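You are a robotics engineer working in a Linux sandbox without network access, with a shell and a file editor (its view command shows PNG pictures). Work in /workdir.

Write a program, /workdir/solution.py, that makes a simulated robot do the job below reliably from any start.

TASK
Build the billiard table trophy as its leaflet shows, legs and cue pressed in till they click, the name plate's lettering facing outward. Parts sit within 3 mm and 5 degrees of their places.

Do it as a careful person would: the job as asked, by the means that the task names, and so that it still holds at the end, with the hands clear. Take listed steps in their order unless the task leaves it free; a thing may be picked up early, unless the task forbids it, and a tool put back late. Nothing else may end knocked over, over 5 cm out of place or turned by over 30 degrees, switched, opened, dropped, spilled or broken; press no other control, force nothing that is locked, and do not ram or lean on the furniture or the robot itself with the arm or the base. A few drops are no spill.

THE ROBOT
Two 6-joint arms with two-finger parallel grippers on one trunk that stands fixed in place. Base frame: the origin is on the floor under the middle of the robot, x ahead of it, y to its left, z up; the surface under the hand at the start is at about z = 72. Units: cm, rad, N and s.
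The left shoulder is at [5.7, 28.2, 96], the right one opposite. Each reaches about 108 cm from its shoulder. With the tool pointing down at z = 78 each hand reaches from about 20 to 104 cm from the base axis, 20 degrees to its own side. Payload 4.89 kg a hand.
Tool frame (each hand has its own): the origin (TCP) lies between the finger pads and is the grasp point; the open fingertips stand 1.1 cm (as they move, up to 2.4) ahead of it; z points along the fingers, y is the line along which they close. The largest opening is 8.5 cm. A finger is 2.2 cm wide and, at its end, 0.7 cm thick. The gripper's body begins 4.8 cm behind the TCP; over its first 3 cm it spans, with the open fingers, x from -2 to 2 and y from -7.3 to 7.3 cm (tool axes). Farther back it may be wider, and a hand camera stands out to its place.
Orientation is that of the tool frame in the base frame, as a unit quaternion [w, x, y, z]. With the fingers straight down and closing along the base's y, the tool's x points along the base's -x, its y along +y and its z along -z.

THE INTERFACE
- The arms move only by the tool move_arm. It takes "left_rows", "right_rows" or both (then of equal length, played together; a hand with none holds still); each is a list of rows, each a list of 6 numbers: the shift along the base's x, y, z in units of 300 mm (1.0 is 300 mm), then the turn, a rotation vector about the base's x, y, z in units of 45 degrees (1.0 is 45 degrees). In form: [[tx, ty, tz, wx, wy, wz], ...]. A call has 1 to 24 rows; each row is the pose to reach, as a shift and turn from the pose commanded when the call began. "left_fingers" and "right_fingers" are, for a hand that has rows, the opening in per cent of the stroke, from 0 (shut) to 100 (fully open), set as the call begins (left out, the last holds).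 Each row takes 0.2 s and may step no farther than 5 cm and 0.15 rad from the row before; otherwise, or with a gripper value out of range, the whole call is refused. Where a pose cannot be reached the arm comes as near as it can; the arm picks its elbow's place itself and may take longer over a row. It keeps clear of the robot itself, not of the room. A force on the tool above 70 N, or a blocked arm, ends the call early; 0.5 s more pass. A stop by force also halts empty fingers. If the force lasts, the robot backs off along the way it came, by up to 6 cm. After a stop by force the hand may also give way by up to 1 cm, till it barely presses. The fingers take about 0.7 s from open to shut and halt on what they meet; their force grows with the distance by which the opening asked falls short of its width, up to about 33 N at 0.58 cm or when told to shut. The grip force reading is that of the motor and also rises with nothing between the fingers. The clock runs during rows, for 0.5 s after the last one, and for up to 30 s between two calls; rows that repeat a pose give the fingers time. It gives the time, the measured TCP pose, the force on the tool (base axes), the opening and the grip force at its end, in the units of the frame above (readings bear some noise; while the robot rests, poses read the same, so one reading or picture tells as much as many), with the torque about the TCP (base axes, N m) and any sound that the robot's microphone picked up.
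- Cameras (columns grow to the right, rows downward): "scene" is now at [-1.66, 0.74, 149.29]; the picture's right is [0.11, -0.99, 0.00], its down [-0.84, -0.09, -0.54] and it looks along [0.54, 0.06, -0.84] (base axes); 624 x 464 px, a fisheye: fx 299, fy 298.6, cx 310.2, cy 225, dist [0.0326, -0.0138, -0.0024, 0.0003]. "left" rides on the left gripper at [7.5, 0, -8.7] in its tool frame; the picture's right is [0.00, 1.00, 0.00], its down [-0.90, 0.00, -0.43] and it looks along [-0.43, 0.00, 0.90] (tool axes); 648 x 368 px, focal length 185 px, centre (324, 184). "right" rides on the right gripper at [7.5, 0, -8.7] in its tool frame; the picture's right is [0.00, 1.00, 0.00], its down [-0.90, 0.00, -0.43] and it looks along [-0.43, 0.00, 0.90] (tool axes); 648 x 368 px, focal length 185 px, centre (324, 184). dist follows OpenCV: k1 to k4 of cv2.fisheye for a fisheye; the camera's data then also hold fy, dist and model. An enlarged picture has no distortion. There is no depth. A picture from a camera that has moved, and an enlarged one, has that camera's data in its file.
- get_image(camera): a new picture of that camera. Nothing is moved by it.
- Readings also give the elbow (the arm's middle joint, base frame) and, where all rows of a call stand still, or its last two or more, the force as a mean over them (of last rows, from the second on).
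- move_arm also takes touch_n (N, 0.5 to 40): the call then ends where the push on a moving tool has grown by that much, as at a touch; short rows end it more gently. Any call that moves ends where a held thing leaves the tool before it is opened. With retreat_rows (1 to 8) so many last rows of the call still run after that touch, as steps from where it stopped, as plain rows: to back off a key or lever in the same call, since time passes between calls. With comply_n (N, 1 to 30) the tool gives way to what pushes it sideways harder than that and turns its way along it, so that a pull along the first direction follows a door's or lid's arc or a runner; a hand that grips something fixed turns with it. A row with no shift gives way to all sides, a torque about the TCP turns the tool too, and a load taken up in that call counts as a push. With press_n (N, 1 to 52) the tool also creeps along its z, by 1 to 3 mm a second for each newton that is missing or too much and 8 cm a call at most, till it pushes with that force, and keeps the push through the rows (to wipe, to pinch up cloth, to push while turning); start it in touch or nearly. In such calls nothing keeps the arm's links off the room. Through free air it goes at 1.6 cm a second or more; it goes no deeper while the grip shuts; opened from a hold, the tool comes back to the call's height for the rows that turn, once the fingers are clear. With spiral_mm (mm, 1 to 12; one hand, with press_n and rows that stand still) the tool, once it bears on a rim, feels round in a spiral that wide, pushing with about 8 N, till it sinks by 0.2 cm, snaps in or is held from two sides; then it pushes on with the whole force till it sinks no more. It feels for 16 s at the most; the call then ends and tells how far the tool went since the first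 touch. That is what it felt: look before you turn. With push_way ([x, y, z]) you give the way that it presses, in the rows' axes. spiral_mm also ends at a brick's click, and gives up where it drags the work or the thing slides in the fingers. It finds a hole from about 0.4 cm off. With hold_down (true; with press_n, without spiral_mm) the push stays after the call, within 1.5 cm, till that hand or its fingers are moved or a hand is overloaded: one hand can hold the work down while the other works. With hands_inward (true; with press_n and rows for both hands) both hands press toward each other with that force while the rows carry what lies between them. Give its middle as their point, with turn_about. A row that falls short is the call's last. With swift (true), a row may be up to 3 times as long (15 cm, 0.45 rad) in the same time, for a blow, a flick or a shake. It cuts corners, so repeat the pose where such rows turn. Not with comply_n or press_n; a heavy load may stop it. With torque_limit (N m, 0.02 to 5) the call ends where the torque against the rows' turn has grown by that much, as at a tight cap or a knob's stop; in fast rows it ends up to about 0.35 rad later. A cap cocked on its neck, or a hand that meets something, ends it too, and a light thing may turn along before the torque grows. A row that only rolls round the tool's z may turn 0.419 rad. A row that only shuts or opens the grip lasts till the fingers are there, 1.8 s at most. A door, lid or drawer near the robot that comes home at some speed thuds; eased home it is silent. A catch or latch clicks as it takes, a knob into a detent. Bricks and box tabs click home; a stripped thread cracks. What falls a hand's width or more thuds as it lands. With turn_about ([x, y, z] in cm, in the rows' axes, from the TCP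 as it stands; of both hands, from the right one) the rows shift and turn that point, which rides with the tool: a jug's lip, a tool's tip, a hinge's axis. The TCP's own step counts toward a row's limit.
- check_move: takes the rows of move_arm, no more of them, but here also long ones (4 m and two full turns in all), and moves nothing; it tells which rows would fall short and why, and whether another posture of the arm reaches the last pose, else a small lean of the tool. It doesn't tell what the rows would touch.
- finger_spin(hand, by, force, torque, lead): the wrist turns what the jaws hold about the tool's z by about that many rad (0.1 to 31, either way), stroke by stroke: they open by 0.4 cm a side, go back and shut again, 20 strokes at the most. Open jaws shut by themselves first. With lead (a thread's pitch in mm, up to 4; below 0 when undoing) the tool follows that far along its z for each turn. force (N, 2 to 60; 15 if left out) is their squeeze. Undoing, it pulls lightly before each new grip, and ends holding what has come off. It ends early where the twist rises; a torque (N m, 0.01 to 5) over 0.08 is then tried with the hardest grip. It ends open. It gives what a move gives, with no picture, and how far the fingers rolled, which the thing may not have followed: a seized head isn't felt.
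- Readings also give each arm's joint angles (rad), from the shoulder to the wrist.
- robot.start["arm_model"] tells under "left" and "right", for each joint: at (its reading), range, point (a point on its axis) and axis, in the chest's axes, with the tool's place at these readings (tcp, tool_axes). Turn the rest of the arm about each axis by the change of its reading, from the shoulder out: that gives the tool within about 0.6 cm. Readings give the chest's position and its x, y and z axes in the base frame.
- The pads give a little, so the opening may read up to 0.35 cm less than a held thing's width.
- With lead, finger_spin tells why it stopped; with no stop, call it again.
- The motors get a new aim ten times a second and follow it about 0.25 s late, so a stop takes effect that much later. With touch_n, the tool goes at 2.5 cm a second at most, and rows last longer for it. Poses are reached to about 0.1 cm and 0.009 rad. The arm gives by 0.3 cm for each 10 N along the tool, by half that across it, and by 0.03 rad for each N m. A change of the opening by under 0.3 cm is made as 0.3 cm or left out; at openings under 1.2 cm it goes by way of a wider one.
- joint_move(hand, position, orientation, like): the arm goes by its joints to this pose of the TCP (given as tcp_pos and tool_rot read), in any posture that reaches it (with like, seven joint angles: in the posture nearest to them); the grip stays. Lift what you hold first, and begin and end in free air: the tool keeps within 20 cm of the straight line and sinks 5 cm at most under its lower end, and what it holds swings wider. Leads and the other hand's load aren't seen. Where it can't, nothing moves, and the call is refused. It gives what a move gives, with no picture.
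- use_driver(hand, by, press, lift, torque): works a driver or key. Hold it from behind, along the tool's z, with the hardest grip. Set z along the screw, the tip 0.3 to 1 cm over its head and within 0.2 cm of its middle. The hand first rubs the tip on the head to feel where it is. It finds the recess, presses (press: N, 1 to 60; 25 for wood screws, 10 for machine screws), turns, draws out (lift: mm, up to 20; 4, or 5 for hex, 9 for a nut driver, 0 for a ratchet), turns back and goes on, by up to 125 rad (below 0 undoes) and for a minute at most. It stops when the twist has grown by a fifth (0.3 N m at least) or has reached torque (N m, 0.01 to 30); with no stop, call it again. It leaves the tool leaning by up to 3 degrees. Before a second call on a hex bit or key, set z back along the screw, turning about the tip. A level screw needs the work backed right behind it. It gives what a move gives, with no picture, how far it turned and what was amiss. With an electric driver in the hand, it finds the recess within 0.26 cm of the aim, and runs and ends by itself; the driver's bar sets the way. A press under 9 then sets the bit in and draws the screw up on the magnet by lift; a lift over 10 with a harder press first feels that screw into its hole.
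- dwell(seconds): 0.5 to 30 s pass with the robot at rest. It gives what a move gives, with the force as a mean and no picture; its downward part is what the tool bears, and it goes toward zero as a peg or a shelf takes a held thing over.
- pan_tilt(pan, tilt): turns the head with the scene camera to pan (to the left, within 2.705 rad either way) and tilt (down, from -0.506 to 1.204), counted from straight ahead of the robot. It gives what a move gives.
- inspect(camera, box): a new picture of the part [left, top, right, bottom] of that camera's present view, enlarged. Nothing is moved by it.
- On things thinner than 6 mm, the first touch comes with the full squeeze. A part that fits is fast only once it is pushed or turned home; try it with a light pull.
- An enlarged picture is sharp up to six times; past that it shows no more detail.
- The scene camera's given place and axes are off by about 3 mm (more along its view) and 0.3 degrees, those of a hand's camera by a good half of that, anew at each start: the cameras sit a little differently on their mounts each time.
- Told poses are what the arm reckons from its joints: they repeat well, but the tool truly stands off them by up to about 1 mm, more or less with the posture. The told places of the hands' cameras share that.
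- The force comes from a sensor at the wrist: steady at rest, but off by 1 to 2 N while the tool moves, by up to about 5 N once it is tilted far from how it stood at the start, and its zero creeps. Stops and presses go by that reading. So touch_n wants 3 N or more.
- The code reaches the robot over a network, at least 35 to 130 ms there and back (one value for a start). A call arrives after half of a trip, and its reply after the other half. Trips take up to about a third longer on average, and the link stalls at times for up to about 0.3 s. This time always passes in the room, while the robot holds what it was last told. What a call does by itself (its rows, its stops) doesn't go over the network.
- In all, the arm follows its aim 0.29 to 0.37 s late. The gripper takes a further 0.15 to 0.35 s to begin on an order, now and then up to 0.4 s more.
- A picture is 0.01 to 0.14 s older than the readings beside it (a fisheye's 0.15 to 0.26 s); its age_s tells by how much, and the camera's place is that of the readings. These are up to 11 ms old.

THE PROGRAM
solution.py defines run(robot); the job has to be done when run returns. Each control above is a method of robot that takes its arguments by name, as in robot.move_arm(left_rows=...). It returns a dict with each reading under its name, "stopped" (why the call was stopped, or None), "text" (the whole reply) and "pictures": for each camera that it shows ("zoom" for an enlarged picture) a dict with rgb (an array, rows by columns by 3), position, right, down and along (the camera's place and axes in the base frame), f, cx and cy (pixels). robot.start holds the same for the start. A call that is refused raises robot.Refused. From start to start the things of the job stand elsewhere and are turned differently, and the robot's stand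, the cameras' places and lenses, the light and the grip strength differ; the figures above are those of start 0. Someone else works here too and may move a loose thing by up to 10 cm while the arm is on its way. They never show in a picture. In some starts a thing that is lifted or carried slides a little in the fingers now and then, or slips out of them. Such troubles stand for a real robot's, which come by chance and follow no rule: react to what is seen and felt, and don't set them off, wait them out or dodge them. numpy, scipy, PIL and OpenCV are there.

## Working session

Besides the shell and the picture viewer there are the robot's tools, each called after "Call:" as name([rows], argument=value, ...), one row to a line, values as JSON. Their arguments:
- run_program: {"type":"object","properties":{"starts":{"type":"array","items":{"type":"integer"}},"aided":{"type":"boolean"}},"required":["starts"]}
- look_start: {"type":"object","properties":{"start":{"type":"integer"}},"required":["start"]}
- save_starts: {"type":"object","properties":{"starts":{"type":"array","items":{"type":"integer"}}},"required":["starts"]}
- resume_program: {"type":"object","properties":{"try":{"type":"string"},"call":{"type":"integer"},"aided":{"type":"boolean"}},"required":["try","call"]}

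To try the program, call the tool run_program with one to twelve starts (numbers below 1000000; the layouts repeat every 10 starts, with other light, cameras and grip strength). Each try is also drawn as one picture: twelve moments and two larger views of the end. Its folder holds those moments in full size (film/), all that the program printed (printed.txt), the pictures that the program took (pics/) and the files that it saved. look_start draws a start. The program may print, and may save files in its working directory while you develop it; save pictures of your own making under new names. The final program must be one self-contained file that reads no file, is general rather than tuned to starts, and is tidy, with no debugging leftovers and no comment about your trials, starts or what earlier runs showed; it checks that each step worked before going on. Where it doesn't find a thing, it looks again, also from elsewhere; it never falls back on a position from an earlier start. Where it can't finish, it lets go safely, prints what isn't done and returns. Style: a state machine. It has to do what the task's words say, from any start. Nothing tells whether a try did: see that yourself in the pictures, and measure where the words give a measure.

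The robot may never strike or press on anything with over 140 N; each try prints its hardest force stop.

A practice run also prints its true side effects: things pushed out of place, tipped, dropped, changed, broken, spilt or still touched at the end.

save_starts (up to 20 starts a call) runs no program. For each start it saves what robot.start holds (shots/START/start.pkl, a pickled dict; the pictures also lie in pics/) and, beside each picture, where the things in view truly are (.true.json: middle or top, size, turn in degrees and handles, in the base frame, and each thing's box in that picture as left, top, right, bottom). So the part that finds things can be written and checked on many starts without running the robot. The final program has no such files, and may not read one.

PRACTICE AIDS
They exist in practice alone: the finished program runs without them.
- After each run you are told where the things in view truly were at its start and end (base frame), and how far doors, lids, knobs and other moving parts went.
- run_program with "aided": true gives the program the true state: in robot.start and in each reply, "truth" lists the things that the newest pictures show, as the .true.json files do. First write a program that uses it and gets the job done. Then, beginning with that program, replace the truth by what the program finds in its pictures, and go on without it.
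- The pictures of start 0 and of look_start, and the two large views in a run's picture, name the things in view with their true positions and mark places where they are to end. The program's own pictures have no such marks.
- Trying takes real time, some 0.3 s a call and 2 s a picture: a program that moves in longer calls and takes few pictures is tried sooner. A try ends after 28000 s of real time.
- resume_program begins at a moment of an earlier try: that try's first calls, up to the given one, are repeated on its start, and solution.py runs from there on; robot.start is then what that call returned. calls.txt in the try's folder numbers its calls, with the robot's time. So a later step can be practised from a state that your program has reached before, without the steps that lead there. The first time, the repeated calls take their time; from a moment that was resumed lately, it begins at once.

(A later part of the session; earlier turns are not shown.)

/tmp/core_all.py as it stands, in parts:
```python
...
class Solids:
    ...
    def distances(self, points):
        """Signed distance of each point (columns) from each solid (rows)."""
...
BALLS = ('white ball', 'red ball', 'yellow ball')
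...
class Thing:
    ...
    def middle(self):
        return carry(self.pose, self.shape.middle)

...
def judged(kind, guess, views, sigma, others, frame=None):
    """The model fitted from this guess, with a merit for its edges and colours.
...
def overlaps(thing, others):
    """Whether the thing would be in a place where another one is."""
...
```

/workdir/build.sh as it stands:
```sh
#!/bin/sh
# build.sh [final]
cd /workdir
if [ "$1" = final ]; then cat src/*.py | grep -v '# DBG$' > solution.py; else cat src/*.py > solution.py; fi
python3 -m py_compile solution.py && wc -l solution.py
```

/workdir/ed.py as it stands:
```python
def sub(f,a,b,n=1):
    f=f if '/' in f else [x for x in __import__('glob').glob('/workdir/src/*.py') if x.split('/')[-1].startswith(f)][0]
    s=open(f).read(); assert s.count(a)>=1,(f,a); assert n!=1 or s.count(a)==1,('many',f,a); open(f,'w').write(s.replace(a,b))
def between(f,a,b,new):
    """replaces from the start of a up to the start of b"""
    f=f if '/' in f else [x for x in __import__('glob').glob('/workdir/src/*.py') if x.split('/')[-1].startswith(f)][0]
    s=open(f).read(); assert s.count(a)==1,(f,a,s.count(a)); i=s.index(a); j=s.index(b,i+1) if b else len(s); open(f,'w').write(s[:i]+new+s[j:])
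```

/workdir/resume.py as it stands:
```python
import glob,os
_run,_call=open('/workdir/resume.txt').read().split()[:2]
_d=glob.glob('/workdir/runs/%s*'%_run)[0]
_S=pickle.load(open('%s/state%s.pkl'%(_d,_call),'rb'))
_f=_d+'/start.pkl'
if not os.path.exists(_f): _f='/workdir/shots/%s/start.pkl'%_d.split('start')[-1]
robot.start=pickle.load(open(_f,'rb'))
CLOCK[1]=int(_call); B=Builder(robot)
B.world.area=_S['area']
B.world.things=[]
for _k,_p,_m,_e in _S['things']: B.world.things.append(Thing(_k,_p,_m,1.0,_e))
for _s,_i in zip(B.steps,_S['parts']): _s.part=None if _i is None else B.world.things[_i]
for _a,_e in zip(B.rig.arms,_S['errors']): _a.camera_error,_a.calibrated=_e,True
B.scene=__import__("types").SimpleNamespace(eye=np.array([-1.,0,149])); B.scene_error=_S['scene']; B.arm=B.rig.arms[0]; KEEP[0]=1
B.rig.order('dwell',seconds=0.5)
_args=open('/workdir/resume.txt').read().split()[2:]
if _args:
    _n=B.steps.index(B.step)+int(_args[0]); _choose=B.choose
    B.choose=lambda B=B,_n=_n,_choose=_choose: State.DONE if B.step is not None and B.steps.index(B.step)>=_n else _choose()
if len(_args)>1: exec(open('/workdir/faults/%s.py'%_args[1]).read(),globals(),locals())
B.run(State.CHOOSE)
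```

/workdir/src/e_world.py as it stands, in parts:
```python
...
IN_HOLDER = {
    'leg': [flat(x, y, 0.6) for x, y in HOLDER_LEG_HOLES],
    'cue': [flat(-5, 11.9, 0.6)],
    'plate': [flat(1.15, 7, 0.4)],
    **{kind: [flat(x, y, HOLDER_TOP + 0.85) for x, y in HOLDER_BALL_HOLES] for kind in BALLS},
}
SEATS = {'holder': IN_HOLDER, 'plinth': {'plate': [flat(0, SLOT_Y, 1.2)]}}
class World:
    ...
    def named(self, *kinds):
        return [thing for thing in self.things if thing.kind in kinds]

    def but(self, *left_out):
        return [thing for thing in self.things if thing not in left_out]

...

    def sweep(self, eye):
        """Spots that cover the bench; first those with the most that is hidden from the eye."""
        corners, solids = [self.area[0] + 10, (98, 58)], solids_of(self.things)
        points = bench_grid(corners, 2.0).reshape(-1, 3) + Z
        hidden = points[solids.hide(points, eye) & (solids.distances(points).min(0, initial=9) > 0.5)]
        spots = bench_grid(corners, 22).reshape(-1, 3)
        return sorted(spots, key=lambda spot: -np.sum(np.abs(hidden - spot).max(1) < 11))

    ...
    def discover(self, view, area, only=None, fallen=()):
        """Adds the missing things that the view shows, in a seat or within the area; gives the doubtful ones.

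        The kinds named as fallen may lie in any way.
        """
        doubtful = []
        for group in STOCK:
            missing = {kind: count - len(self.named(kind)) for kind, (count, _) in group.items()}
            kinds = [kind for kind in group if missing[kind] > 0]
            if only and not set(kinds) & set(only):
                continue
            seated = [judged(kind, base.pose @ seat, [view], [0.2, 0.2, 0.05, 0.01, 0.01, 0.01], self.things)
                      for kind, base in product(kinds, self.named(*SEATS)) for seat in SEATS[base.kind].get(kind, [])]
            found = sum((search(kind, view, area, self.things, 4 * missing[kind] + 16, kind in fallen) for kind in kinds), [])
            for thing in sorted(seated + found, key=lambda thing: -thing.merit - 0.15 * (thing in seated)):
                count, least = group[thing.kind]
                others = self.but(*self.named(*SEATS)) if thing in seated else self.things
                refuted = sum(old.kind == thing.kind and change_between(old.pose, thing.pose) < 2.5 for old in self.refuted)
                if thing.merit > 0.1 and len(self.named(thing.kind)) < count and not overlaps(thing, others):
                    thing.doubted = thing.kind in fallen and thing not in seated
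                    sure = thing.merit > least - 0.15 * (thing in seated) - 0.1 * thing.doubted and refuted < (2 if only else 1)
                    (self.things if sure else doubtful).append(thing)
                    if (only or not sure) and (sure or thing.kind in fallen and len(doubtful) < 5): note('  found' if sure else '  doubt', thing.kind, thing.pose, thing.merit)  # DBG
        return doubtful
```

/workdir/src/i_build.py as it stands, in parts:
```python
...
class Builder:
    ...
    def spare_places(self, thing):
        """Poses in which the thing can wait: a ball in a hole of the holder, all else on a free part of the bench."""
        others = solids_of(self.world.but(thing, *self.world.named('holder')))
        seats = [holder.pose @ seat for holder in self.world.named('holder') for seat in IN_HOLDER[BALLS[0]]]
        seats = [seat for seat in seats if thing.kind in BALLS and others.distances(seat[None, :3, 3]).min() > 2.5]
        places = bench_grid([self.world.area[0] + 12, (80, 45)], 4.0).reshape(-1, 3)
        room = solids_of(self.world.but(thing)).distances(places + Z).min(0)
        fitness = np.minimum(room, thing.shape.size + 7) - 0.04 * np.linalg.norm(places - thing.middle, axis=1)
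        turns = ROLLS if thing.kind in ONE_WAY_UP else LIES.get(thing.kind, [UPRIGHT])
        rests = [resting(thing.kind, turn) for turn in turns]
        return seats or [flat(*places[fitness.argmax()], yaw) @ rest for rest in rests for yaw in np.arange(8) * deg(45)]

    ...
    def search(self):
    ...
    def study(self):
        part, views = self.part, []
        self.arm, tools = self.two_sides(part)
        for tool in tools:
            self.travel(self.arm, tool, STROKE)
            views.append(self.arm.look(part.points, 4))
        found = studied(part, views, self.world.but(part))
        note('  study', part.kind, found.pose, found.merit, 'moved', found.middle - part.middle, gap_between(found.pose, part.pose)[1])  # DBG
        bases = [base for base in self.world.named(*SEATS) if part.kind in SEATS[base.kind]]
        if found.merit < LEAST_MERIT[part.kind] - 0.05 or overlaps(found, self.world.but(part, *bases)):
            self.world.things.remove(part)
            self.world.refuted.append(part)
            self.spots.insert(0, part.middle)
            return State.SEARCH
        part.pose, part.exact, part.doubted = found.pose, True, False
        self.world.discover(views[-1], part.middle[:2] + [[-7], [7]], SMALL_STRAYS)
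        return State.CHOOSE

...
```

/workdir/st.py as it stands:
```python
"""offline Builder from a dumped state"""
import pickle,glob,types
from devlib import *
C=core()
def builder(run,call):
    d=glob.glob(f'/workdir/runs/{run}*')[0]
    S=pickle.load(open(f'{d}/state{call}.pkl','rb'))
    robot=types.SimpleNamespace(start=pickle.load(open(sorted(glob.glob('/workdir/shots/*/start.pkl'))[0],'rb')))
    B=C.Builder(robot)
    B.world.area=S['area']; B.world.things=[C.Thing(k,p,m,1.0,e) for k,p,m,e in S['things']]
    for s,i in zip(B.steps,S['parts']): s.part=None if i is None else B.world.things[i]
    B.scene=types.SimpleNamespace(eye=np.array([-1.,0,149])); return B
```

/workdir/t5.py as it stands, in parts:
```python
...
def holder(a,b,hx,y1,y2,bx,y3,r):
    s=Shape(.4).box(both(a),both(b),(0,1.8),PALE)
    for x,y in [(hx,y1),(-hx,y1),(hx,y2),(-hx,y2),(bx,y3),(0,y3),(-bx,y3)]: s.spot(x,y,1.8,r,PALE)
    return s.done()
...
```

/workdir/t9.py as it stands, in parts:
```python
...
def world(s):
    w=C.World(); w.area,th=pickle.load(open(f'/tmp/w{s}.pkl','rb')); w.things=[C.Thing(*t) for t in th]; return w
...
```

```bash
cd /workdir; cat > e19.py <<'EOF'
from ed import *
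sub('e',"""    def sweep(self, eye):""","""    def seats(self, kind):
        \"\"\"The holes and slots that take a thing of this kind: what they are in, and the thing as it would sit there.\"\"\"
        return [(base, Thing(kind, base.pose @ seat)) for base in self.named(*SEATS) for seat in SEATS[base.kind].get(kind, [])]

    def clashes(self, thing, *left_out):
        \"\"\"Whether the thing would be where another one is, other than in a seat.\"\"\"
        bases = [base for base, seated in self.seats(thing.kind) if np.linalg.norm(seated.middle - thing.middle) < 1]
        return overlaps(thing, self.but(*bases, *left_out))

    def sweep(self, eye):""")
between('e',"            seated = [judged(kind, base.pose @ seat","            found = sum((search(","""            seated = [judged(kind, seat.pose, [view], [0.2, 0.2, 0.05, 0.01, 0.01, 0.01], self.things)
                      for kind in kinds for _, seat in self.seats(kind)]
""")
sub('e',"                others = self.but(*self.named(*SEATS)) if thing in seated else self.things\n","")
sub('e',"and not overlaps(thing, others):","and not self.clashes(thing):")
sub('i',"        bases = [base for base in self.world.named(*SEATS) if part.kind in SEATS[base.kind]]\n","")
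sub('i',"overlaps(found, self.world.but(part, *bases)):","self.world.clashes(found, part):")
sub('i',"""        seats = [holder.pose @ seat for holder in self.world.named('holder') for seat in IN_HOLDER[BALLS[0]]]
        seats = [seat for seat in seats if thing.kind in BALLS and others.distances(seat[None, :3, 3]).min() > 2.5]
""","""        seats = [seat.pose for _, seat in self.world.seats(thing.kind)
                 if thing.kind in BALLS and others.distances(seat.middle[None]).min() > 2.5]
""")
EOF
python3 e19.py && ./build.sh; timeout 500 python3 t28.py 2>&1 | cut -c1-220
```

```text
2527 solution.py
plate 90 right (0.00 2.09 1.89 | 90.0 0.0 0.0) 0.8 0.1s 0.1s ('(50.00 -1.47 81.47 | 135.0 0.0 180.0)', '(0.00 0.08 3.22 | 180.0 12.0 -90.0)', 0.5)
plate 90 left (-0.00 2.09 1.89 | 90.0 0.0 0.0) 0.8 0.1s 0.1s ('(49.26 1.28 81.47 | 135.0 0.0 30.0)', '(0.00 0.08 3.22 | 180.0 12.0 -90.0)', 0.5)
plate 90 left (-0.00 2.09 1.89 | 90.0 0.0 0.0) 0.8 0.1s 0.1s ('(49.26 1.28 81.47 | 135.0 0.0 30.0)', '(0.00 0.08 3.22 | 180.0 12.0 -90.0)', 0.5)
plate 90 left (0.00 2.09 1.89 | 90.0 0.0 0.0) 0.8 0.1s 0.1s ('(49.26 1.28 81.47 | 135.0 0.0 30.0)', '(0.00 0.08 3.22 | 180.0 12.0 -90.0)', 0.5)
plate -90 right (-0.00 -2.09 1.89 | 90.0 0.0 180.0) 0.7 0.1s 0.1s ('(50.00 -1.47 81.47 | 135.0 0.0 180.0)', '(0.00 0.08 3.22 | 180.0 12.0 -90.0)', 0.5)
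plate -90 left (0.00 -2.09 1.89 | 90.0 0.0 180.0) 0.7 0.1s 0.1s ('(49.26 1.28 81.47 | 135.0 0.0 30.0)', '(0.00 0.08 3.22 | 180.0 12.0 -90.0)', 0.5)
plate -90 right (0.00 -2.09 1.89 | -90.0 0.0 0.0) 0.9 0.1s 0.1s ('(49.26 -1.28 81.47 | -135.0 0.0 -30.0)', '(0.00 0.08 3.22 | 180.0 12.0 -90.0)', 0.5)
plate -90 left (-0.00 -2.09 1.89 | 90.0 0.0 180.0) 0.8 0.1s 0.1s ('(49.26 1.28 81.47 | 135.0 0.0 30.0)', '(0.00 0.08 3.22 | 180.0 12.0 -90.0)', 0.5)
plate 180 right (-0.00 0.00 0.58 | 0.0 0.0 -90.0) 0.5 0.0s 0.1s ('(50.00 -0.93 80.93 | 180.0 -45.0 90.0)', '(0.00 -2.09 1.89 | 90.0 0.0 180.0)', 0.0)
plate 180 left (0.00 0.00 0.58 | 0.0 0.0 -90.0) 0.4 0.0s 0.1s ('(50.46 0.80 80.93 | -180.0 -45.0 -120.0)', '(0.00 -2.09 1.89 | 90.0 0.0 180.0)', 0.0)
plate 180 right (0.00 0.00 0.58 | 0.0 0.0 -90.0) 0.5 0.0s 0.1s ('(50.00 -0.93 80.93 | 180.0 -45.0 90.0)', '(0.00 -2.09 1.89 | 90.0 0.0 180.0)', 0.0)
plate 180 left (-0.00 0.00 0.58 | 0.0 0.0 -90.0) 0.5 0.0s 0.1s ('(50.46 0.80 80.93 | -180.0 -45.0 -120.0)', '(0.00 -2.09 1.89 | 90.0 0.0 180.0)', 0.0)
beam 90 left (3.99 1.80 0.80 | 90.0 0.0 0.0) 0.3 0.1s 0.2s ('(54.48 -0.22 80.49 | 135.0 0.0 -30.0)', '(0.00 0.00 2.69 | 180.0 0.0 180.0)', 0.0)
short rail 90 left (-2.35 1.92 0.70 | 90.0 0.0 0.0) 0.4 0.1s 0.1s ('(48.57 2.23 81.22 | 135.0 0.0 -30.0)', '(1.18 0.20 2.69 | 180.0 0.0 180.0)', 0.6)
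short rail -90 right (2.35 -1.52 0.70 | 90.0 0.0 180.0) 0.4 0.1s 0.1s ('(51.43 -2.23 81.22 | 135.0 0.0 150.0)', '(-1.18 0.20 2.69 | 180.0 0.0 0.0)', 0.6)
short rail 180 right (-2.35 0.20 -1.29 | 0.0 0.0 180.0) 0.4 0.0s 0.1s ('(47.65 -1.40 81.40 | 135.0 0.0 180.0)', '(2.35 -1.52 0.70 | 90.0 0.0 180.0)', 0.0)
long rail 90 left (4.00 1.82 0.70 | -90.0 0.0 180.0) 0.3 0.0s 0.1s ('(54.03 -1.01 81.14 | -135.0 0.0 150.0)', '(0.00 0.20 2.68 | 180.0 0.0 0.0)', 0.0)
long rail -90 left (-4.00 -1.42 0.70 | -90.0 0.0 0.0) 0.3 0.0s 0.1s ('(54.00 1.14 81.14 | -135.0 0.0 -180.0)', '(0.00 0.20 2.68 | 180.0 0.0 0.0)', 0.0)
long rail 180 right (4.00 0.20 -1.28 | 0.0 0.0 180.0) 0.3 0.1s 0.1s ('(54.00 -1.40 81.40 | 135.0 0.0 180.0)', '(-4.00 -1.42 0.70 | 90.0 0.0 180.0)', 0.0)
```

```bash
cd /workdir; echo "029_start41 688 1" > resume.txt; ls runs/029_start41/state688.pkl
```

```text
runs/029_start41/state688.pkl
```

Call:
resume_program(try="029_start41", call=688)

```text
start 41: the program ran to its end; ended at 1297 s after 110 calls; force stops 0; side effects: none; picture: runs/032_start41/film.png
truly, at the start (base frame, cm): marble trophy plinth middle [67.2, 4.8, 73.3], turned -93.0 degrees; pinned trophy beam middle [47.7, -2.8, 73.9], turned 87.0 degrees; end slate middle [83.9, 14.9, 72.4], turned -101.0 degrees; short cushion rail middle [89.2, -22.3, 72.7], turned 173.0 degrees; long cushion rail middle [70.7, -19.4, 72.7], turned -99.0 degrees; pinned trophy beam middle [60.8, -21.0, 73.9], turned 114.0 degrees; end slate middle [86.0, -7.8, 72.4], turned -81.0 degrees; short cushion rail middle [82.1, -21.8, 72.7], turned -171.0 degrees; long cushion rail middle [75.9, -19.5, 72.7], turned -90.0 degrees; middle slate middle [85.6, 2.6, 72.4], turned -86.0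 degrees; red trophy ball middle [60.0, 20.3, 73.1], turned 163.0 degrees; yellow trophy ball middle [77.5, 35.0, 74.9], turned 6.0 degrees; brass name plate middle [79.8, 27.5, 74.3], turned -90.0 degrees; turned trophy leg middle [89.7, 21.7, 73.1], turned -90.0 degrees; turned trophy leg middle [91.7, 32.1, 73.1], turned -71.0 degrees; turned trophy leg middle [51.6, 24.1, 73.1], turned -23.0 degrees
truly, at the end (base frame, cm): marble trophy plinth middle [67.2, 4.8, 73.3], turned -93.0 degrees; pinned trophy beam middle [64.2, 5.0, 80.5], turned 87.0 degrees; end slate middle [68.3, -1.1, 80.6], turned -93.0 degrees; short cushion rail middle [69.0, 12.8, 81.8], turned 88.0 degrees; long cushion rail middle [64.4, 4.9, 81.8], turned 87.0 degrees; pinned trophy beam middle [73.0, 4.6, 80.5], turned 87.0 degrees; end slate middle [68.8, 10.8, 80.6], turned 87.0 degrees; short cushion rail middle [68.3, -3.2, 81.8], turned -93.0 degrees; long cushion rail middle [72.8, 4.6, 81.8], turned -93.0 degrees; middle slate middle [68.6, 4.8, 80.6], turned 88.0 degrees; white trophy ball middle [70.2, 9.7, 81.9], turned -108.0 degrees; red trophy ball middle [68.6, 4.8, 81.9], turned 89.0 degrees; yellow trophy ball middle [66.9, -0.1, 81.9], turned 72.0 degrees; brass name plate middle [60.9, 5.1, 75.1], turned -92.0 degrees; turned trophy leg middle [64.5, 11.6, 76.5], turned 168.0 degrees; turned trophy leg middle [63.9, -1.6, 76.5], turned 166.0 degrees
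name plate: the plate has to be moved first
name plate: its lettering is the other way up
The trophy is built.
```

```bash
cd /workdir; d=$(ls -d runs/* | tail -1); grep -v -E "review|turned|studied|rested|vantage" $d/log.txt | cut -c1-170 | head -150
```

```text
689 1098.8 == CHOOSE name plate
689 1098.8   pick right plate (79.62 -15.12 75.20 | 180.0 12.1 174.1) cost 0.80
689 1098.8 == APPROACH 
692 1104.5   near plate (79.53 -15.17 71.93 | -0.7 -0.0 -96.1) merit 0.94 moved [ 0.02 -0.06 -0.04] free 0.94 [ 0. -0. -0.]
692 1104.5   lettering 0.00 0.18 [-0.02 -9.48 16.44]
692 1104.5   pick (79.57 -15.17 75.13 | -180.0 -0.7 173.9) cost 0.21 open 8.53 None
692 1104.5 == GRASP 
699 1114.5   there 0.77 1.00 [0.02 0.03 0.05]
700 1116.8   down (0.01 -0.02 0.01 | -0.1 -0.2 0.2) width 8.00 8.00 27.60 [0.0, 0.0, 1.2]
701 1119.0 == TURN_OVER 
702 1119.0   held 0 [0.91 0.92 0.92] (0.02 0.04 -0.08 | -0.1 -1.2 -0.3)
702 1119.0   handover (50.03 -0.84 80.89 | 179.8 43.8 -90.4) (0.00 -1.47 1.47 | -135.0 0.0 0.0) 0.00
705 1128.2   held 0 [0.92 0.92 0.92] (-0.12 0.02 0.00 | 0.2 -0.2 0.0)
707 1133.2   lettering 0.00 0.00 [ 7.33 15.28  1.95]
711 1139.4   there 0.85 0.79 [ 0.26  0.02 -0.18]
712 1141.7   down (-0.04 0.00 0.01 | 0.2 0.1 0.4) width 3.80 3.78 27.90 [-0.8, 0.6, -1.5]
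715 1150.8 == SET_ASIDE 
717 1158.0     touch  [0.0, 0.8, 1.7] [-0.03, 0.09, 0.02]
719 1161.9 == SEARCH 
730 1172.2   found plate (48.03 0.45 72.00 | -89.9 -0.1 135.0) 0.80
730 1172.2 == CHOOSE name plate
730 1172.2 == STUDY 
734 1183.1   study plate (47.99 0.43 72.13 | -90.0 -0.1 135.5) 0.75 moved [-0.03 -0.03  0.13] 0.01
734 1183.1 == CHOOSE name plate
734 1183.1   pick right plate (46.67 -0.92 74.25 | -180.0 0.1 -44.5) cost 0.92
734 1183.1 !! the plate has to be moved first
734 1183.1 == APPROACH 
737 1187.3   near plate (47.93 0.41 72.10 | -90.1 -0.1 135.1) merit 0.71 moved [-0.07 -0.02 -0.03] free 0.71 [-0.    0.   -0.01]
737 1187.3   lettering 0.00 0.00 [ -7.5  -17.28   1.86]
737 1187.3   pick (46.60 -0.94 74.26 | -179.9 0.1 -44.9) cost 0.92 open 4.68 None
737 1187.3 == GRASP 
744 1197.3   there 0.79 1.00 [-0.03  0.03  0.02]
745 1199.7   down (-0.05 -0.05 -0.03 | -0.1 0.0 0.2) width 3.80 3.78 27.40 [0.4, -0.2, 1.4]
746 1201.8 == TURN_OVER 
747 1201.8   held 0 [0.86 0.89 0.89] (-0.00 0.05 -0.04 | -0.3 0.7 -0.4)
747 1201.8   handover (50.03 -1.55 81.49 | 135.3 0.2 179.2) (0.00 -0.89 1.00 | 180.0 57.0 -90.0) 0.48
750 1209.7   held 0 [0.79 0.78 0.76] (0.09 0.02 0.05 | 0.3 0.7 0.4)
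753 1218.1   lettering 0.00 0.13 [-0.23 -5.95 13.31]
753 1218.1 !! its lettering is the other way up
753 1218.1 == TURN_OVER 
754 1218.1   held 0 [0.78 0.78 0.78] (0.08 -0.00 -0.03 | -0.0 -0.5 0.1)
754 1218.1   handover (49.09 -1.19 81.59 | -135.1 0.6 -29.3) (0.00 -0.89 1.00 | 180.0 57.0 -90.0) 0.48
758 1231.5   held 0 [0.8 0.8 0.8] (-0.13 -0.05 -0.00 | 0.1 -1.2 0.0)
761 1238.5   lettering 0.15 0.00 [-0.05 -5.89 13.44]
768 1248.1   there 0.70 0.82 [ 0.19 -0.06 -0.04]
769 1250.3   down (-0.00 0.02 -0.10 | -0.5 0.2 -0.2) width 8.00 8.00 28.20 [2.1, 0.6, -1.4]
773 1261.6 == CARRY 
774 1261.6   held 0 [0.77 0.77 0.76] (0.07 0.03 -0.02 | -0.1 -1.2 0.2)
774 1261.6   lettering 0.18 0.00 [-0.12 -8.85 10.5 ]
774 1261.6   place (61.07 5.25 76.48 | -179.7 11.0 177.4) drop 0 cost 0.08
776 1270.9 == ALIGN 
777 1270.9   held 0 [0.93 0.93 0.93] (-0.12 0.07 0.05 | 0.5 -0.5 0.3)
778 1270.9   work q 0.92 moved (0.01 -0.05 -0.03 | -0.2 0.3 0.1)
783 1278.0   aligned [-0.03  0.01  1.93 -0.04  0.01  1.92]
783 1278.0 == INSERT 
784 1281.1     touch  [0.9, 0.9, 0.4] [-0.1, 0.08, -0.11]
784 1281.1   insert 4.00 left 0.01 [ 0.01 -0.04  0.    0.05 -0.04  0.01] [0.9, 0.9, 0.4]
785 1281.1   held 0 [0.71 0.68 0.71] (-0.01 0.07 0.01 | 0.6 0.4 0.5)
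786 1281.1   work q 0.85 moved (-0.01 0.02 0.01 | 0.1 -0.1 -0.1)
786 1281.1   gauged [ 0.01 -0.01 -0.03 -0.01 -0.01  0.02]
786 1281.1 == RELEASE 
788 1285.6 == CHECK 
791 1286.8   work q 0.86 moved (0.04 0.01 0.00 | -0.1 0.2 0.1)
791 1286.8   placed (0.00 -0.02 -0.05 | -2.2 -0.1 0.3) merit 0.71 [-0.03  0.   -0.06 -0.01 -0.   -0.05]
791 1286.8   lettering 0.18 0.00 [ 0.08 -9.34 18.39]
791 1286.8 == CHOOSE 
791 1286.8 == REVIEW 
796 1289.4   work q 0.71 moved (-0.05 -0.04 -0.01 | -0.1 -0.2 -0.1)
```

```bash
cd /workdir; rm -f resume.txt; ./build.sh; cp solution.py v/sol_033.py
```

```text
2527 solution.py
```

Call:
run_program(starts=[48,49,50,51,52,53,54,55,56,57])

```text
start 48: the program ran to its end; ended at 1189 s after 764 calls; force stops 0; side effects: none; picture: runs/033_start48/film.png
truly, at the start (base frame, cm): marble trophy plinth middle [68.2, 4.7, 73.3], turned -90.0 degrees; pinned trophy beam middle [54.4, -19.6, 73.9], turned -180.0 degrees; end slate middle [86.1, 15.8, 72.4], turned -88.0 degrees; short cushion rail middle [96.4, -22.1, 72.7], turned -86.0 degrees; long cushion rail middle [66.4, -18.5, 72.7], turned -87.0 degrees; pinned trophy beam middle [53.4, -7.5, 73.9], turned 84.0 degrees; end slate middle [85.1, -8.5, 72.4], turned -86.0 degrees; short cushion rail middle [83.8, -26.5, 72.7], turned 64.0 degrees; long cushion rail middle [73.0, -18.3, 72.7], turned -84.0 degrees; middle slate middle [84.8, 4.7, 72.4], turned -84.0 degrees; white trophy ball middle [53.4, 38.8, 73.1], turned -92.0 degrees; red trophy ball middle [83.9, 2.6, 74.0], turned 122.0 degrees; brass name plate middle [79.8, 27.5, 74.3], turned -90.0 degrees; turned trophy leg middle [50.0, 9.8, 73.1], turned -49.0 degrees; turned trophy leg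 middle [50.9, 17.1, 73.1], turned 16.0 degrees; turned trophy leg middle [90.1, 26.7, 73.1], turned -48.0 degrees
truly, at the end (base frame, cm): marble trophy plinth middle [68.2, 4.7, 73.3], turned -90.0 degrees; pinned trophy beam middle [65.2, 4.7, 80.5], turned -90.0 degrees; end slate middle [69.6, -1.2, 80.6], turned -90.0 degrees; short cushion rail middle [69.7, -3.3, 81.8], turned -90.0 degrees; long cushion rail middle [73.9, 4.7, 81.8], turned -90.0 degrees; pinned trophy beam middle [74.0, 4.7, 80.5], turned 90.0 degrees; end slate middle [69.7, 10.8, 80.6], turned 90.0 degrees; short cushion rail middle [69.7, 12.8, 81.8], turned 90.0 degrees; long cushion rail middle [65.5, 4.7, 81.8], turned 90.0 degrees; middle slate middle [69.6, 4.8, 80.6], turned -90.0 degrees; white trophy ball middle [71.1, 9.8, 81.9], turned -124.0 degrees; red trophy ball middle [69.6, 4.8, 81.9], turned -64.0 degrees; yellow trophy ball middle [68.2, -0.3, 81.9], turned -161.0 degrees; brass name plate middle [61.8, 4.7, 75.1], turned -90.0 degrees; turned trophy leg middle [74.0, 11.3, 76.5], turned 156.0 degrees; turned trophy leg middle [65.2, 11.3, 76.5], turned -7.0 degrees
rear left leg: it moved in the fingers
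rear left leg: slipped out of the fingers
front left leg: it has been moved
middle slate: the red ball has to be moved first
cue: not to be made out over the work
name plate: not where it was
name plate: not found
The trophy is built.

start 49: the program ran to its end; ended at 1048 s after 626 calls; force stops 0; side effects: none; picture: runs/033_start49/film.png
truly, at the start (base frame, cm): marble trophy plinth middle [78.7, 5.4, 73.3], turned -92.0 degrees; pinned trophy beam middle [63.0, -17.0, 73.9], turned -148.0 degrees; end slate middle [95.0, 13.9, 72.4], turned -90.0 degrees; short cushion rail middle [94.9, -7.7, 72.7], turned 165.0 degrees; long cushion rail middle [78.5, -21.4, 72.7], turned -92.0 degrees; pinned trophy beam middle [74.3, -20.0, 73.9], turned -90.0 degrees; end slate middle [58.4, 3.1, 72.4], turned -134.0 degrees; short cushion rail middle [97.6, -22.1, 72.7], turned -158.0 degrees; long cushion rail middle [86.4, -21.1, 72.7], turned -95.0 degrees; middle slate middle [94.8, 2.8, 72.4], turned -87.0 degrees; white trophy ball middle [62.3, 29.3, 73.1], turned 155.0 degrees; red trophy ball middle [98.3, 22.5, 73.1], turned 7.0 degrees; yellow trophy ball middle [61.9, 19.4, 73.1], turned 58.0 degrees; brass name plate middle [89.3, 27.0, 74.3], turned -90.0 degrees; turned trophy leg middle [71.6, 31.4, 75.7], turned -90.0 degrees; turned trophy leg middle [63.4, -2.5, 73.1], turned -48.0 degrees
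truly, at the end (base frame, cm): marble trophy plinth middle [78.7, 5.4, 73.3], turned -92.0 degrees; pinned trophy beam middle [84.5, 5.2, 80.5], turned -91.0 degrees; end slate middle [80.0, -0.7, 80.6], turned -91.0 degrees; short cushion rail middle [80.4, 13.3, 81.8], turned 89.0 degrees; long cushion rail middle [84.4, 5.2, 81.8], turned -91.0 degrees; pinned trophy beam middle [75.7, 5.4, 80.5], turned -91.0 degrees; end slate middle [80.3, 11.3, 80.6], turned 89.0 degrees; short cushion rail middle [80.0, -2.7, 81.8], turned -92.0 degrees; long cushion rail middle [76.0, 5.4, 81.8], turned 88.0 degrees; middle slate middle [80.2, 5.4, 80.6], turned -92.0 degrees; white trophy ball middle [81.7, 10.3, 81.9], turned -119.0 degrees; red trophy ball middle [80.2, 5.4, 81.9], turned 2.0 degrees; yellow trophy ball middle [78.6, 0.3, 81.9], turned 147.0 degrees; brass name plate middle [72.4, 5.6, 75.1], turned -92.0 degrees; turned trophy leg middle [84.7, 11.8, 76.5], turned -169.0 degrees; turned trophy leg middle [75.9, 12.1, 76.5], turned 100.0 degrees
rear right leg: not where it was
The trophy is built.

start 50: the program ran to its end; ended at 977 s after 600 calls; force stops 0; side effects: none; picture: runs/033_start50/film.png
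truly, at the start (base frame, cm): marble trophy plinth middle [69.5, 10.7, 73.3], turned -89.0 degrees; pinned trophy beam middle [50.9, -12.8, 73.9], turned 172.0 degrees; end slate middle [85.8, 18.6, 72.4], turned -85.0 degrees; short cushion rail middle [89.7, -15.3, 72.7], turned -171.0 degrees; long cushion rail middle [83.2, -15.6, 72.7], turned -84.0 degrees; pinned trophy beam middle [51.3, -0.5, 73.9], turned 47.0 degrees; end slate middle [85.1, -0.7, 72.4], turned -91.0 degrees; short cushion rail middle [65.1, -10.2, 72.7], turned -162.0 degrees; long cushion rail middle [75.2, -16.2, 72.7], turned -108.0 degrees; middle slate middle [85.0, 9.7, 72.4], turned -90.0 degrees; white trophy ball middle [56.3, 18.4, 73.1], turned 32.0 degrees; red trophy ball middle [87.3, 47.1, 73.1], turned -170.0 degrees; yellow trophy ball middle [75.9, 29.5, 74.9], turned -114.0 degrees; brass name plate middle [79.8, 32.5, 74.3], turned -90.0 degrees; turned trophy leg middle [64.4, 42.7, 73.1], turned 62.0 degrees; turned trophy leg middle [49.3, 32.4, 73.1], turned 145.0 degrees
truly, at the end (base frame, cm): marble trophy plinth middle [69.5, 10.7, 73.3], turned -89.0 degrees; pinned trophy beam middle [66.5, 10.6, 80.5], turned -89.0 degrees; end slate middle [70.7, 16.7, 80.6], turned 91.0 degrees; short cushion rail middle [71.0, 2.7, 81.8], turned -89.0 degrees; long cushion rail middle [66.7, 10.5, 81.8], turned 91.0 degrees; pinned trophy beam middle [75.3, 10.8, 80.5], turned 91.0 degrees; end slate middle [71.0, 4.6, 80.6], turned -89.0 degrees; short cushion rail middle [70.8, 18.6, 81.8], turned 91.0 degrees; long cushion rail middle [75.0, 10.7, 81.8], turned -89.0 degrees; middle slate middle [70.8, 10.7, 80.6], turned -89.0 degrees; white trophy ball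 middle [72.1, 15.7, 81.9], turned 119.0 degrees; red trophy ball middle [70.8, 10.7, 81.9], turned 43.0 degrees; yellow trophy ball middle [69.5, 5.6, 81.9], turned 168.0 degrees; brass name plate middle [63.0, 10.6, 75.1], turned -89.0 degrees; turned trophy leg middle [66.6, 4.0, 76.5], turned 174.0 degrees; turned trophy leg middle [75.2, 17.4, 76.5], turned 175.0 degrees
yellow ball: it has been moved
The trophy is built.

start 51: the program ran to its end; ended at 1069 s after 675 calls; force stops 0; side effects: none; picture: runs/033_start51/film.png
truly, at the start (base frame, cm): marble trophy plinth middle [67.2, 4.8, 73.3], turned -93.0 degrees; pinned trophy beam middle [47.7, -2.8, 73.9], turned 87.0 degrees; end slate middle [83.9, 14.9, 72.4], turned -101.0 degrees; short cushion rail middle [89.2, -22.3, 72.7], turned 173.0 degrees; long cushion rail middle [70.7, -19.4, 72.7], turned -99.0 degrees; pinned trophy beam middle [60.8, -21.0, 73.9], turned 114.0 degrees; end slate middle [86.0, -7.8, 72.4], turned -81.0 degrees; short cushion rail middle [82.1, -21.8, 72.7], turned -171.0 degrees; long cushion rail middle [75.9, -19.5, 72.7], turned -90.0 degrees; middle slate middle [85.6, 2.6, 72.4], turned -86.0 degrees; white trophy ball middle [79.1, 3.6, 73.1], turned 110.0 degrees; red trophy ball middle [60.0, 20.3, 73.1], turned 163.0 degrees; yellow trophy ball middle [77.5, 35.0, 74.9], turned 6.0 degrees; brass name plate middle [79.8, 27.5, 74.3], turned -90.0 degrees; turned trophy leg middle [89.7, 21.7, 73.1], turned -90.0 degrees; turned trophy leg middle [91.7, 32.1, 73.1], turned -71.0 degrees
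truly, at the end (base frame, cm): marble trophy plinth middle [67.2, 4.8, 73.3], turned -93.0 degrees; pinned trophy beam middle [64.3, 4.9, 80.5], turned 88.0 degrees; end slate middle [68.4, -1.2, 80.6], turned -93.0 degrees; short cushion rail middle [69.0, 12.8, 81.8], turned 88.0 degrees; long cushion rail middle [64.4, 5.0, 81.8], turned 88.0 degrees; pinned trophy beam middle [73.0, 4.5, 80.5], turned -93.0 degrees; end slate middle [68.9, 10.7, 80.6], turned 88.0 degrees; short cushion rail middle [68.3, -3.2, 81.8], turned -93.0 degrees; long cushion rail middle [72.8, 4.5, 81.8], turned -93.0 degrees; middle slate middle [68.7, 4.8, 80.6], turned 88.0 degrees; white trophy ball middle [70.2, 9.7, 81.9], turned 82.0 degrees; red trophy ball middle [68.7, 4.8, 81.9], turned 87.0 degrees; yellow trophy ball middle [67.0, -0.1, 81.9], turned 82.0 degrees; brass name plate middle [60.8, 5.1, 75.1], turned -93.0 degrees; turned trophy leg middle [64.5, 11.6, 76.5], turned 170.0 degrees; turned trophy leg middle [63.9, -1.6, 76.5], turned 169.0 degrees
front left leg: the leg has to be moved first
front right leg: the leg has to be moved first
The trophy is built.

start 52: the program ran to its end; ended at 994 s after 636 calls; force stops 0; side effects: none; picture: runs/033_start52/film.png
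truly, at the start (base frame, cm): marble trophy plinth middle [63.2, -0.3, 73.3], turned -90.0 degrees; pinned trophy beam middle [42.4, -0.3, 73.9], turned -103.0 degrees; end slate middle [79.3, 8.7, 72.4], turned -100.0 degrees; short cushion rail middle [76.8, -26.4, 72.7], turned 10.0 degrees; long cushion rail middle [63.8, -26.2, 72.7], turned -91.0 degrees; pinned trophy beam middle [50.2, -25.2, 73.9], turned -80.0 degrees; end slate middle [80.1, -12.1, 72.4], turned -91.0 degrees; short cushion rail middle [86.9, -27.9, 72.7], turned 164.0 degrees; long cushion rail middle [70.1, -25.6, 72.7], turned -99.0 degrees; middle slate middle [79.8, -2.5, 72.4], turned -88.0 degrees; white trophy ball middle [77.4, 27.7, 74.9], turned 39.0 degrees; red trophy ball middle [83.6, -5.0, 74.0], turned 117.0 degrees; yellow trophy ball middle [50.5, 37.0, 73.1], turned 115.0 degrees; brass name plate middle [77.6, 20.8, 74.3], turned -90.0 degrees; turned trophy leg middle [73.9, 8.1, 74.0], turned -96.0 degrees; turned trophy leg middle [36.9, 14.7, 73.1], turned 136.0 degrees
truly, at the end (base frame, cm): marble trophy plinth middle [63.2, -0.3, 73.3], turned -90.0 degrees; pinned trophy beam middle [60.2, -0.3, 80.5], turned 90.0 degrees; end slate middle [64.5, -6.3, 80.6], turned -90.0 degrees; short cushion rail middle [64.7, 7.7, 81.8], turned 90.0 degrees; long cushion rail middle [60.4, -0.3, 81.8], turned 90.0 degrees; pinned trophy beam middle [69.0, -0.4, 80.5], turned 90.0 degrees; end slate middle [64.6, 5.7, 80.6], turned 90.0 degrees; short cushion rail middle [64.5, -8.4, 81.8], turned -90.0 degrees; long cushion rail middle [68.8, -0.4, 81.8], turned -90.0 degrees; middle slate middle [64.6, -0.4, 80.6], turned -90.0 degrees; white trophy ball middle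 [66.0, 4.7, 81.9], turned -93.0 degrees; red trophy ball middle [64.6, -0.4, 81.9], turned -62.0 degrees; yellow trophy ball middle [63.1, -5.3, 81.9], turned 156.0 degrees; brass name plate middle [56.8, -0.3, 75.1], turned -90.0 degrees; turned trophy leg middle [60.2, -6.9, 76.5], turned 143.0 degrees; turned trophy leg middle [60.2, 6.3, 76.5], turned 174.0 degrees
middle slate: the red ball has to be moved first
The trophy is built.

start 53: the program ran to its end; ended at 1076 s after 678 calls; force stops 0; side effects: none; picture: runs/033_start53/film.png
truly, at the start (base frame, cm): marble trophy plinth middle [68.2, 4.7, 73.3], turned -90.0 degrees; pinned trophy beam middle [64.1, -19.3, 73.9], turned -75.0 degrees; end slate middle [85.3, 12.5, 72.4], turned -91.0 degrees; short cushion rail middle [84.2, -16.9, 72.7], turned 69.0 degrees; long cushion rail middle [71.4, -19.7, 72.7], turned -93.0 degrees; pinned trophy beam middle [45.4, -8.2, 73.9], turned 62.0 degrees; end slate middle [83.6, -5.5, 72.4], turned 177.0 degrees; short cushion rail middle [85.3, -26.6, 72.7], turned -154.0 degrees; long cushion rail middle [75.9, -19.5, 72.7], turned -90.0 degrees; middle slate middle [85.0, 4.7, 72.4], turned -90.0 degrees; white trophy ball middle [90.4, 13.7, 74.0], turned 67.0 degrees; red trophy ball middle [86.0, 11.5, 74.0], turned -140.0 degrees; yellow trophy ball middle [79.5, 37.1, 73.1], turned 178.0 degrees; brass name plate middle [80.1, 25.0, 74.3], turned -90.0 degrees; turned trophy leg middle [54.8, 21.2, 73.1], turned -180.0 degrees; turned trophy leg middle [56.3, 6.0, 73.1], turned -53.0 degrees
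truly, at the end (base frame, cm): marble trophy plinth middle [68.2, 4.7, 73.3], turned -90.0 degrees; pinned trophy beam middle [74.0, 4.7, 80.5], turned 90.0 degrees; end slate middle [69.6, -1.3, 80.6], turned -90.0 degrees; short cushion rail middle [69.6, -3.3, 81.8], turned -90.0 degrees; long cushion rail middle [73.9, 4.7, 81.8], turned -90.0 degrees; pinned trophy beam middle [65.2, 4.7, 80.5], turned -90.0 degrees; end slate middle [69.6, 10.7, 80.6], turned 90.0 degrees; short cushion rail middle [69.6, 12.7, 81.8], turned 90.0 degrees; long cushion rail middle [65.4, 4.7, 81.8], turned 90.0 degrees; middle slate middle [69.7, 4.7, 80.6], turned 90.0 degrees; white trophy ball middle [71.0, 9.7, 81.9], turned -160.0 degrees; red trophy ball middle [69.7, 4.7, 81.9], turned 44.0 degrees; yellow trophy ball middle [68.2, -0.3, 81.9], turned -93.0 degrees; brass name plate middle [61.8, 4.7, 75.1], turned -90.0 degrees; turned trophy leg middle [74.0, 11.3, 76.5], turned 174.0 degrees; turned trophy leg middle [65.2, 11.3, 76.5], turned 175.0 degrees
right slate: the red ball has to be moved first
right slate: the white ball has to be moved first
middle slate: it moved in the fingers
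middle slate: slipped out of the fingers
The trophy is built.

start 54: the program ran to its end; ended at 1008 s after 609 calls; force stops 0; side effects: none; picture: runs/033_start54/film.png
truly, at the start (base frame, cm): marble trophy plinth middle [74.2, -0.3, 73.3], turned -89.0 degrees; pinned trophy beam middle [65.5, -24.5, 73.9], turned -90.0 degrees; end slate middle [90.0, 8.9, 72.4], turned -90.0 degrees; short cushion rail middle [88.4, -28.7, 72.7], turned 6.0 degrees; long cushion rail middle [48.6, -14.0, 72.7], turned -162.0 degrees; pinned trophy beam middle [71.8, -25.7, 73.9], turned 80.0 degrees; end slate middle [90.1, -12.7, 72.4], turned -86.0 degrees; short cushion rail middle [54.7, -26.9, 72.7], turned -11.0 degrees; long cushion rail middle [81.0, -26.0, 72.7], turned -96.0 degrees; middle slate middle [90.2, -2.8, 72.4], turned -88.0 degrees; white trophy ball middle [62.6, 17.9, 73.1], turned -125.0 degrees; red trophy ball middle [93.1, 17.9, 73.1], turned 135.0 degrees; brass name plate middle [84.8, 22.5, 74.3], turned -90.0 degrees; turned trophy leg middle [53.4, 4.0, 73.1], turned 176.0 degrees; turned trophy leg middle [52.2, 13.2, 73.1], turned -174.0 degrees; turned trophy leg middle [94.8, 28.0, 73.1], turned -35.0 degrees
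truly, at the end (base frame, cm): marble trophy plinth middle [74.2, -0.3, 73.3], turned -89.0 degrees; pinned trophy beam middle [71.2, -0.4, 80.5], turned 91.0 degrees; end slate middle [75.7, -6.4, 80.6], turned -89.0 degrees; short cushion rail middle [75.8, -8.3, 81.8], turned -89.0 degrees; long cushion rail middle [71.4, -0.4, 81.8], turned 91.0 degrees; pinned trophy beam middle [80.0, -0.2, 80.5], turned 91.0 degrees; end slate middle [75.5, 5.7, 80.6], turned 91.0 degrees; short cushion rail middle [75.5, 7.7, 81.8], turned 92.0 degrees; long cushion rail middle [79.8, -0.3, 81.8], turned -89.0 degrees; middle slate middle [75.6, -0.3, 80.6], turned -89.0 degrees; white trophy ball middle [76.9, 4.7, 81.9], turned -131.0 degrees; red trophy ball middle [75.6, -0.3, 81.9], turned 89.0 degrees; yellow trophy ball middle [74.3, -5.4, 81.9], turned 138.0 degrees; brass name plate middle [67.9, -0.5, 75.1], turned -89.0 degrees; turned trophy leg middle [71.1, 6.2, 76.5], turned 175.0 degrees; turned trophy leg middle [80.2, -6.8, 76.5], turned 142.0 degrees
front right leg: the leg has to be moved first
front right leg: not where it was
The trophy is built.

start 55: the program ran to its end; ended at 983 s after 644 calls; force stops 0; side effects: none; picture: runs/033_start55/film.png
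truly, at the start (base frame, cm): marble trophy plinth middle [79.1, 10.9, 73.3], turned -86.0 degrees; pinned trophy beam middle [66.1, -12.0, 73.9], turned 11.0 degrees; end slate middle [95.8, 18.8, 72.4], turned -85.0 degrees; short cushion rail middle [69.2, -20.1, 72.7], turned -91.0 degrees; long cushion rail middle [80.4, -16.9, 72.7], turned -91.0 degrees; pinned trophy beam middle [53.9, -2.2, 73.9], turned 28.0 degrees; end slate middle [95.0, 0.5, 72.4], turned -90.0 degrees; short cushion rail middle [95.9, -10.0, 72.7], turned 66.0 degrees; long cushion rail middle [86.7, -15.2, 72.7], turned -91.0 degrees; middle slate middle [95.4, 8.2, 72.4], turned -88.0 degrees; white trophy ball middle [103.4, 37.0, 73.1], turned -10.0 degrees; red trophy ball middle [60.1, 20.0, 73.1], turned -30.0 degrees; yellow trophy ball middle [83.1, 26.9, 74.9], turned -17.0 degrees; brass name plate middle [91.4, 32.8, 74.3], turned -85.0 degrees; turned trophy leg middle [73.3, 35.6, 75.7], turned -85.0 degrees; turned trophy leg middle [62.0, 12.3, 73.1], turned 94.0 degrees
truly, at the end (base frame, cm): marble trophy plinth middle [79.1, 10.9, 73.3], turned -86.0 degrees; pinned trophy beam middle [76.1, 10.8, 80.5], turned -86.0 degrees; end slate middle [80.1, 17.1, 80.6], turned 93.0 degrees; short cushion rail middle [80.0, 19.1, 81.8], turned 93.0 degrees; long cushion rail middle [84.7, 11.3, 81.8], turned -86.0 degrees; pinned trophy beam middle [84.9, 11.3, 80.5], turned 94.0 degrees; end slate middle [80.8, 5.0, 80.6], turned -86.0 degrees; short cushion rail middle [80.9, 3.1, 81.8], turned -86.0 degrees; long cushion rail middle [76.2, 10.8, 81.8], turned 94.0 degrees; middle slate middle [80.5, 11.0, 80.6], turned 93.0 degrees; white trophy ball middle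 [81.5, 16.1, 81.9], turned 9.0 degrees; red trophy ball middle [80.5, 11.0, 81.9], turned 64.0 degrees; yellow trophy ball middle [79.3, 5.9, 81.9], turned 78.0 degrees; brass name plate middle [72.7, 10.4, 75.1], turned -86.0 degrees; turned trophy leg middle [75.7, 17.3, 76.5], turned -162.0 degrees; turned trophy leg middle [85.3, 4.7, 76.5], turned 177.0 degrees
The trophy is built.

start 56: the program ran to its end; ended at 1061 s after 655 calls; force stops 0; side effects: none; picture: runs/033_start56/film.png
truly, at the start (base frame, cm): marble trophy plinth middle [68.2, -0.3, 73.3], turned -90.0 degrees; pinned trophy beam middle [47.8, -18.8, 73.9], turned -26.0 degrees; end slate middle [83.9, 7.8, 72.4], turned -94.0 degrees; short cushion rail middle [80.6, -23.1, 72.7], turned -3.0 degrees; long cushion rail middle [71.6, -25.0, 72.7], turned -91.0 degrees; pinned trophy beam middle [65.1, -26.2, 73.9], turned -93.0 degrees; end slate middle [84.5, -10.2, 72.4], turned 75.0 degrees; short cushion rail middle [91.3, -31.3, 72.7], turned 126.0 degrees; long cushion rail middle [75.6, -25.5, 72.7], turned -90.0 degrees; middle slate middle [85.3, -0.7, 72.4], turned -91.0 degrees; white trophy ball middle [81.7, -8.7, 74.0], turned -37.0 degrees; red trophy ball middle [51.3, 12.6, 73.1], turned 83.0 degrees; yellow trophy ball middle [75.4, 25.8, 74.9], turned -118.0 degrees; brass name plate middle [79.8, 22.5, 74.3], turned -90.0 degrees; turned trophy leg middle [96.1, 25.9, 73.1], turned -16.0 degrees; turned trophy leg middle [57.2, 18.8, 73.1], turned 138.0 degrees
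truly, at the end (base frame, cm): marble trophy plinth middle [68.2, -0.3, 73.3], turned -90.0 degrees; pinned trophy beam middle [65.2, -0.3, 80.5], turned -90.0 degrees; end slate middle [69.7, 5.7, 80.6], turned 90.0 degrees; short cushion rail middle [69.7, 7.7, 81.8], turned 90.0 degrees; long cushion rail middle [65.5, -0.3, 81.8], turned 90.0 degrees; pinned trophy beam middle [74.0, -0.3, 80.5], turned 90.0 degrees; end slate middle [69.7, -6.3, 80.6], turned -90.0 degrees; short cushion rail middle [69.7, -8.4, 81.8], turned -90.0 degrees; long cushion rail middle [73.9, -0.4, 81.8], turned -90.0 degrees; middle slate middle [69.7, -0.3, 80.6], turned 90.0 degrees; white trophy ball middle [71.1, 4.7, 81.9], turned 111.0 degrees; red trophy ball middle [69.7, -0.3, 81.9], turned 127.0 degrees; yellow trophy ball middle [68.3, -5.3, 81.9], turned -36.0 degrees; brass name plate middle [61.8, -0.2, 75.1], turned -90.0 degrees; turned trophy leg middle [65.2, 6.3, 76.5], turned 180.0 degrees; turned trophy leg middle [74.0, -6.9, 76.5], turned 157.0 degrees
front right leg: the leg has to be moved first
right slate: the white ball has to be moved first
The trophy is built.

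start 57: the program ran to its end; ended at 1106 s after 688 calls; force stops 0; side effects: none; picture: runs/033_start57/film.png
truly, at the start (base frame, cm): marble trophy plinth middle [68.2, -5.3, 73.3], turned -90.0 degrees; pinned trophy beam middle [59.9, -27.9, 73.9], turned -92.0 degrees; end slate middle [85.8, 3.7, 72.4], turned -91.0 degrees; short cushion rail middle [80.1, -28.8, 72.7], turned -2.0 degrees; long cushion rail middle [41.3, -10.4, 72.7], turned -50.0 degrees; pinned trophy beam middle [64.8, -29.4, 73.9], turned -81.0 degrees; end slate middle [84.4, -15.8, 72.4], turned 155.0 degrees; short cushion rail middle [94.0, -32.1, 72.7], turned 87.0 degrees; long cushion rail middle [73.4, -30.0, 72.7], turned 72.0 degrees; middle slate middle [84.1, -4.9, 72.4], turned -87.0 degrees; white trophy ball middle [78.5, -9.0, 73.1], turned 92.0 degrees; red trophy ball middle [88.6, 29.0, 73.1], turned -129.0 degrees; yellow trophy ball middle [51.8, 3.3, 73.1], turned 90.0 degrees; brass name plate middle [79.8, 17.5, 74.3], turned -90.0 degrees; turned trophy leg middle [91.8, 22.1, 73.1], turned 89.0 degrees; turned trophy leg middle [66.3, 8.9, 73.1], turned -111.0 degrees
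truly, at the end (base frame, cm): marble trophy plinth middle [68.2, -5.3, 73.3], turned -90.0 degrees; pinned trophy beam middle [74.0, -5.3, 80.5], turned 90.0 degrees; end slate middle [69.6, -11.3, 80.6], turned -90.0 degrees; short cushion rail middle [69.7, 2.7, 81.8], turned 90.0 degrees; long cushion rail middle [65.4, -5.4, 81.8], turned 90.0 degrees; pinned trophy beam middle [65.2, -5.3, 80.5], turned -90.0 degrees; end slate middle [69.6, 0.6, 80.6], turned 90.0 degrees; short cushion rail middle [69.6, -13.3, 81.8], turned -90.0 degrees; long cushion rail middle [73.8, -5.3, 81.8], turned -90.0 degrees; middle slate middle [69.6, -5.3, 80.6], turned -90.0 degrees; white trophy ball middle [71.0, -0.4, 81.9], turned -90.0 degrees; red trophy ball middle [69.6, -5.3, 81.9], turned 171.0 degrees; yellow trophy ball middle [68.2, -10.3, 81.9], turned -176.0 degrees; brass name plate middle [61.8, -5.3, 75.1], turned -89.0 degrees; turned trophy leg middle [74.0, -11.9, 76.5], turned 121.0 degrees; turned trophy leg middle [65.2, -11.9, 76.5], turned 69.0 degrees
rear right leg: no free grip from here
rear right leg: the leg has to be moved first
front left leg: the leg has to be moved first
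front right leg: the leg has to be moved first
The trophy is built.
```

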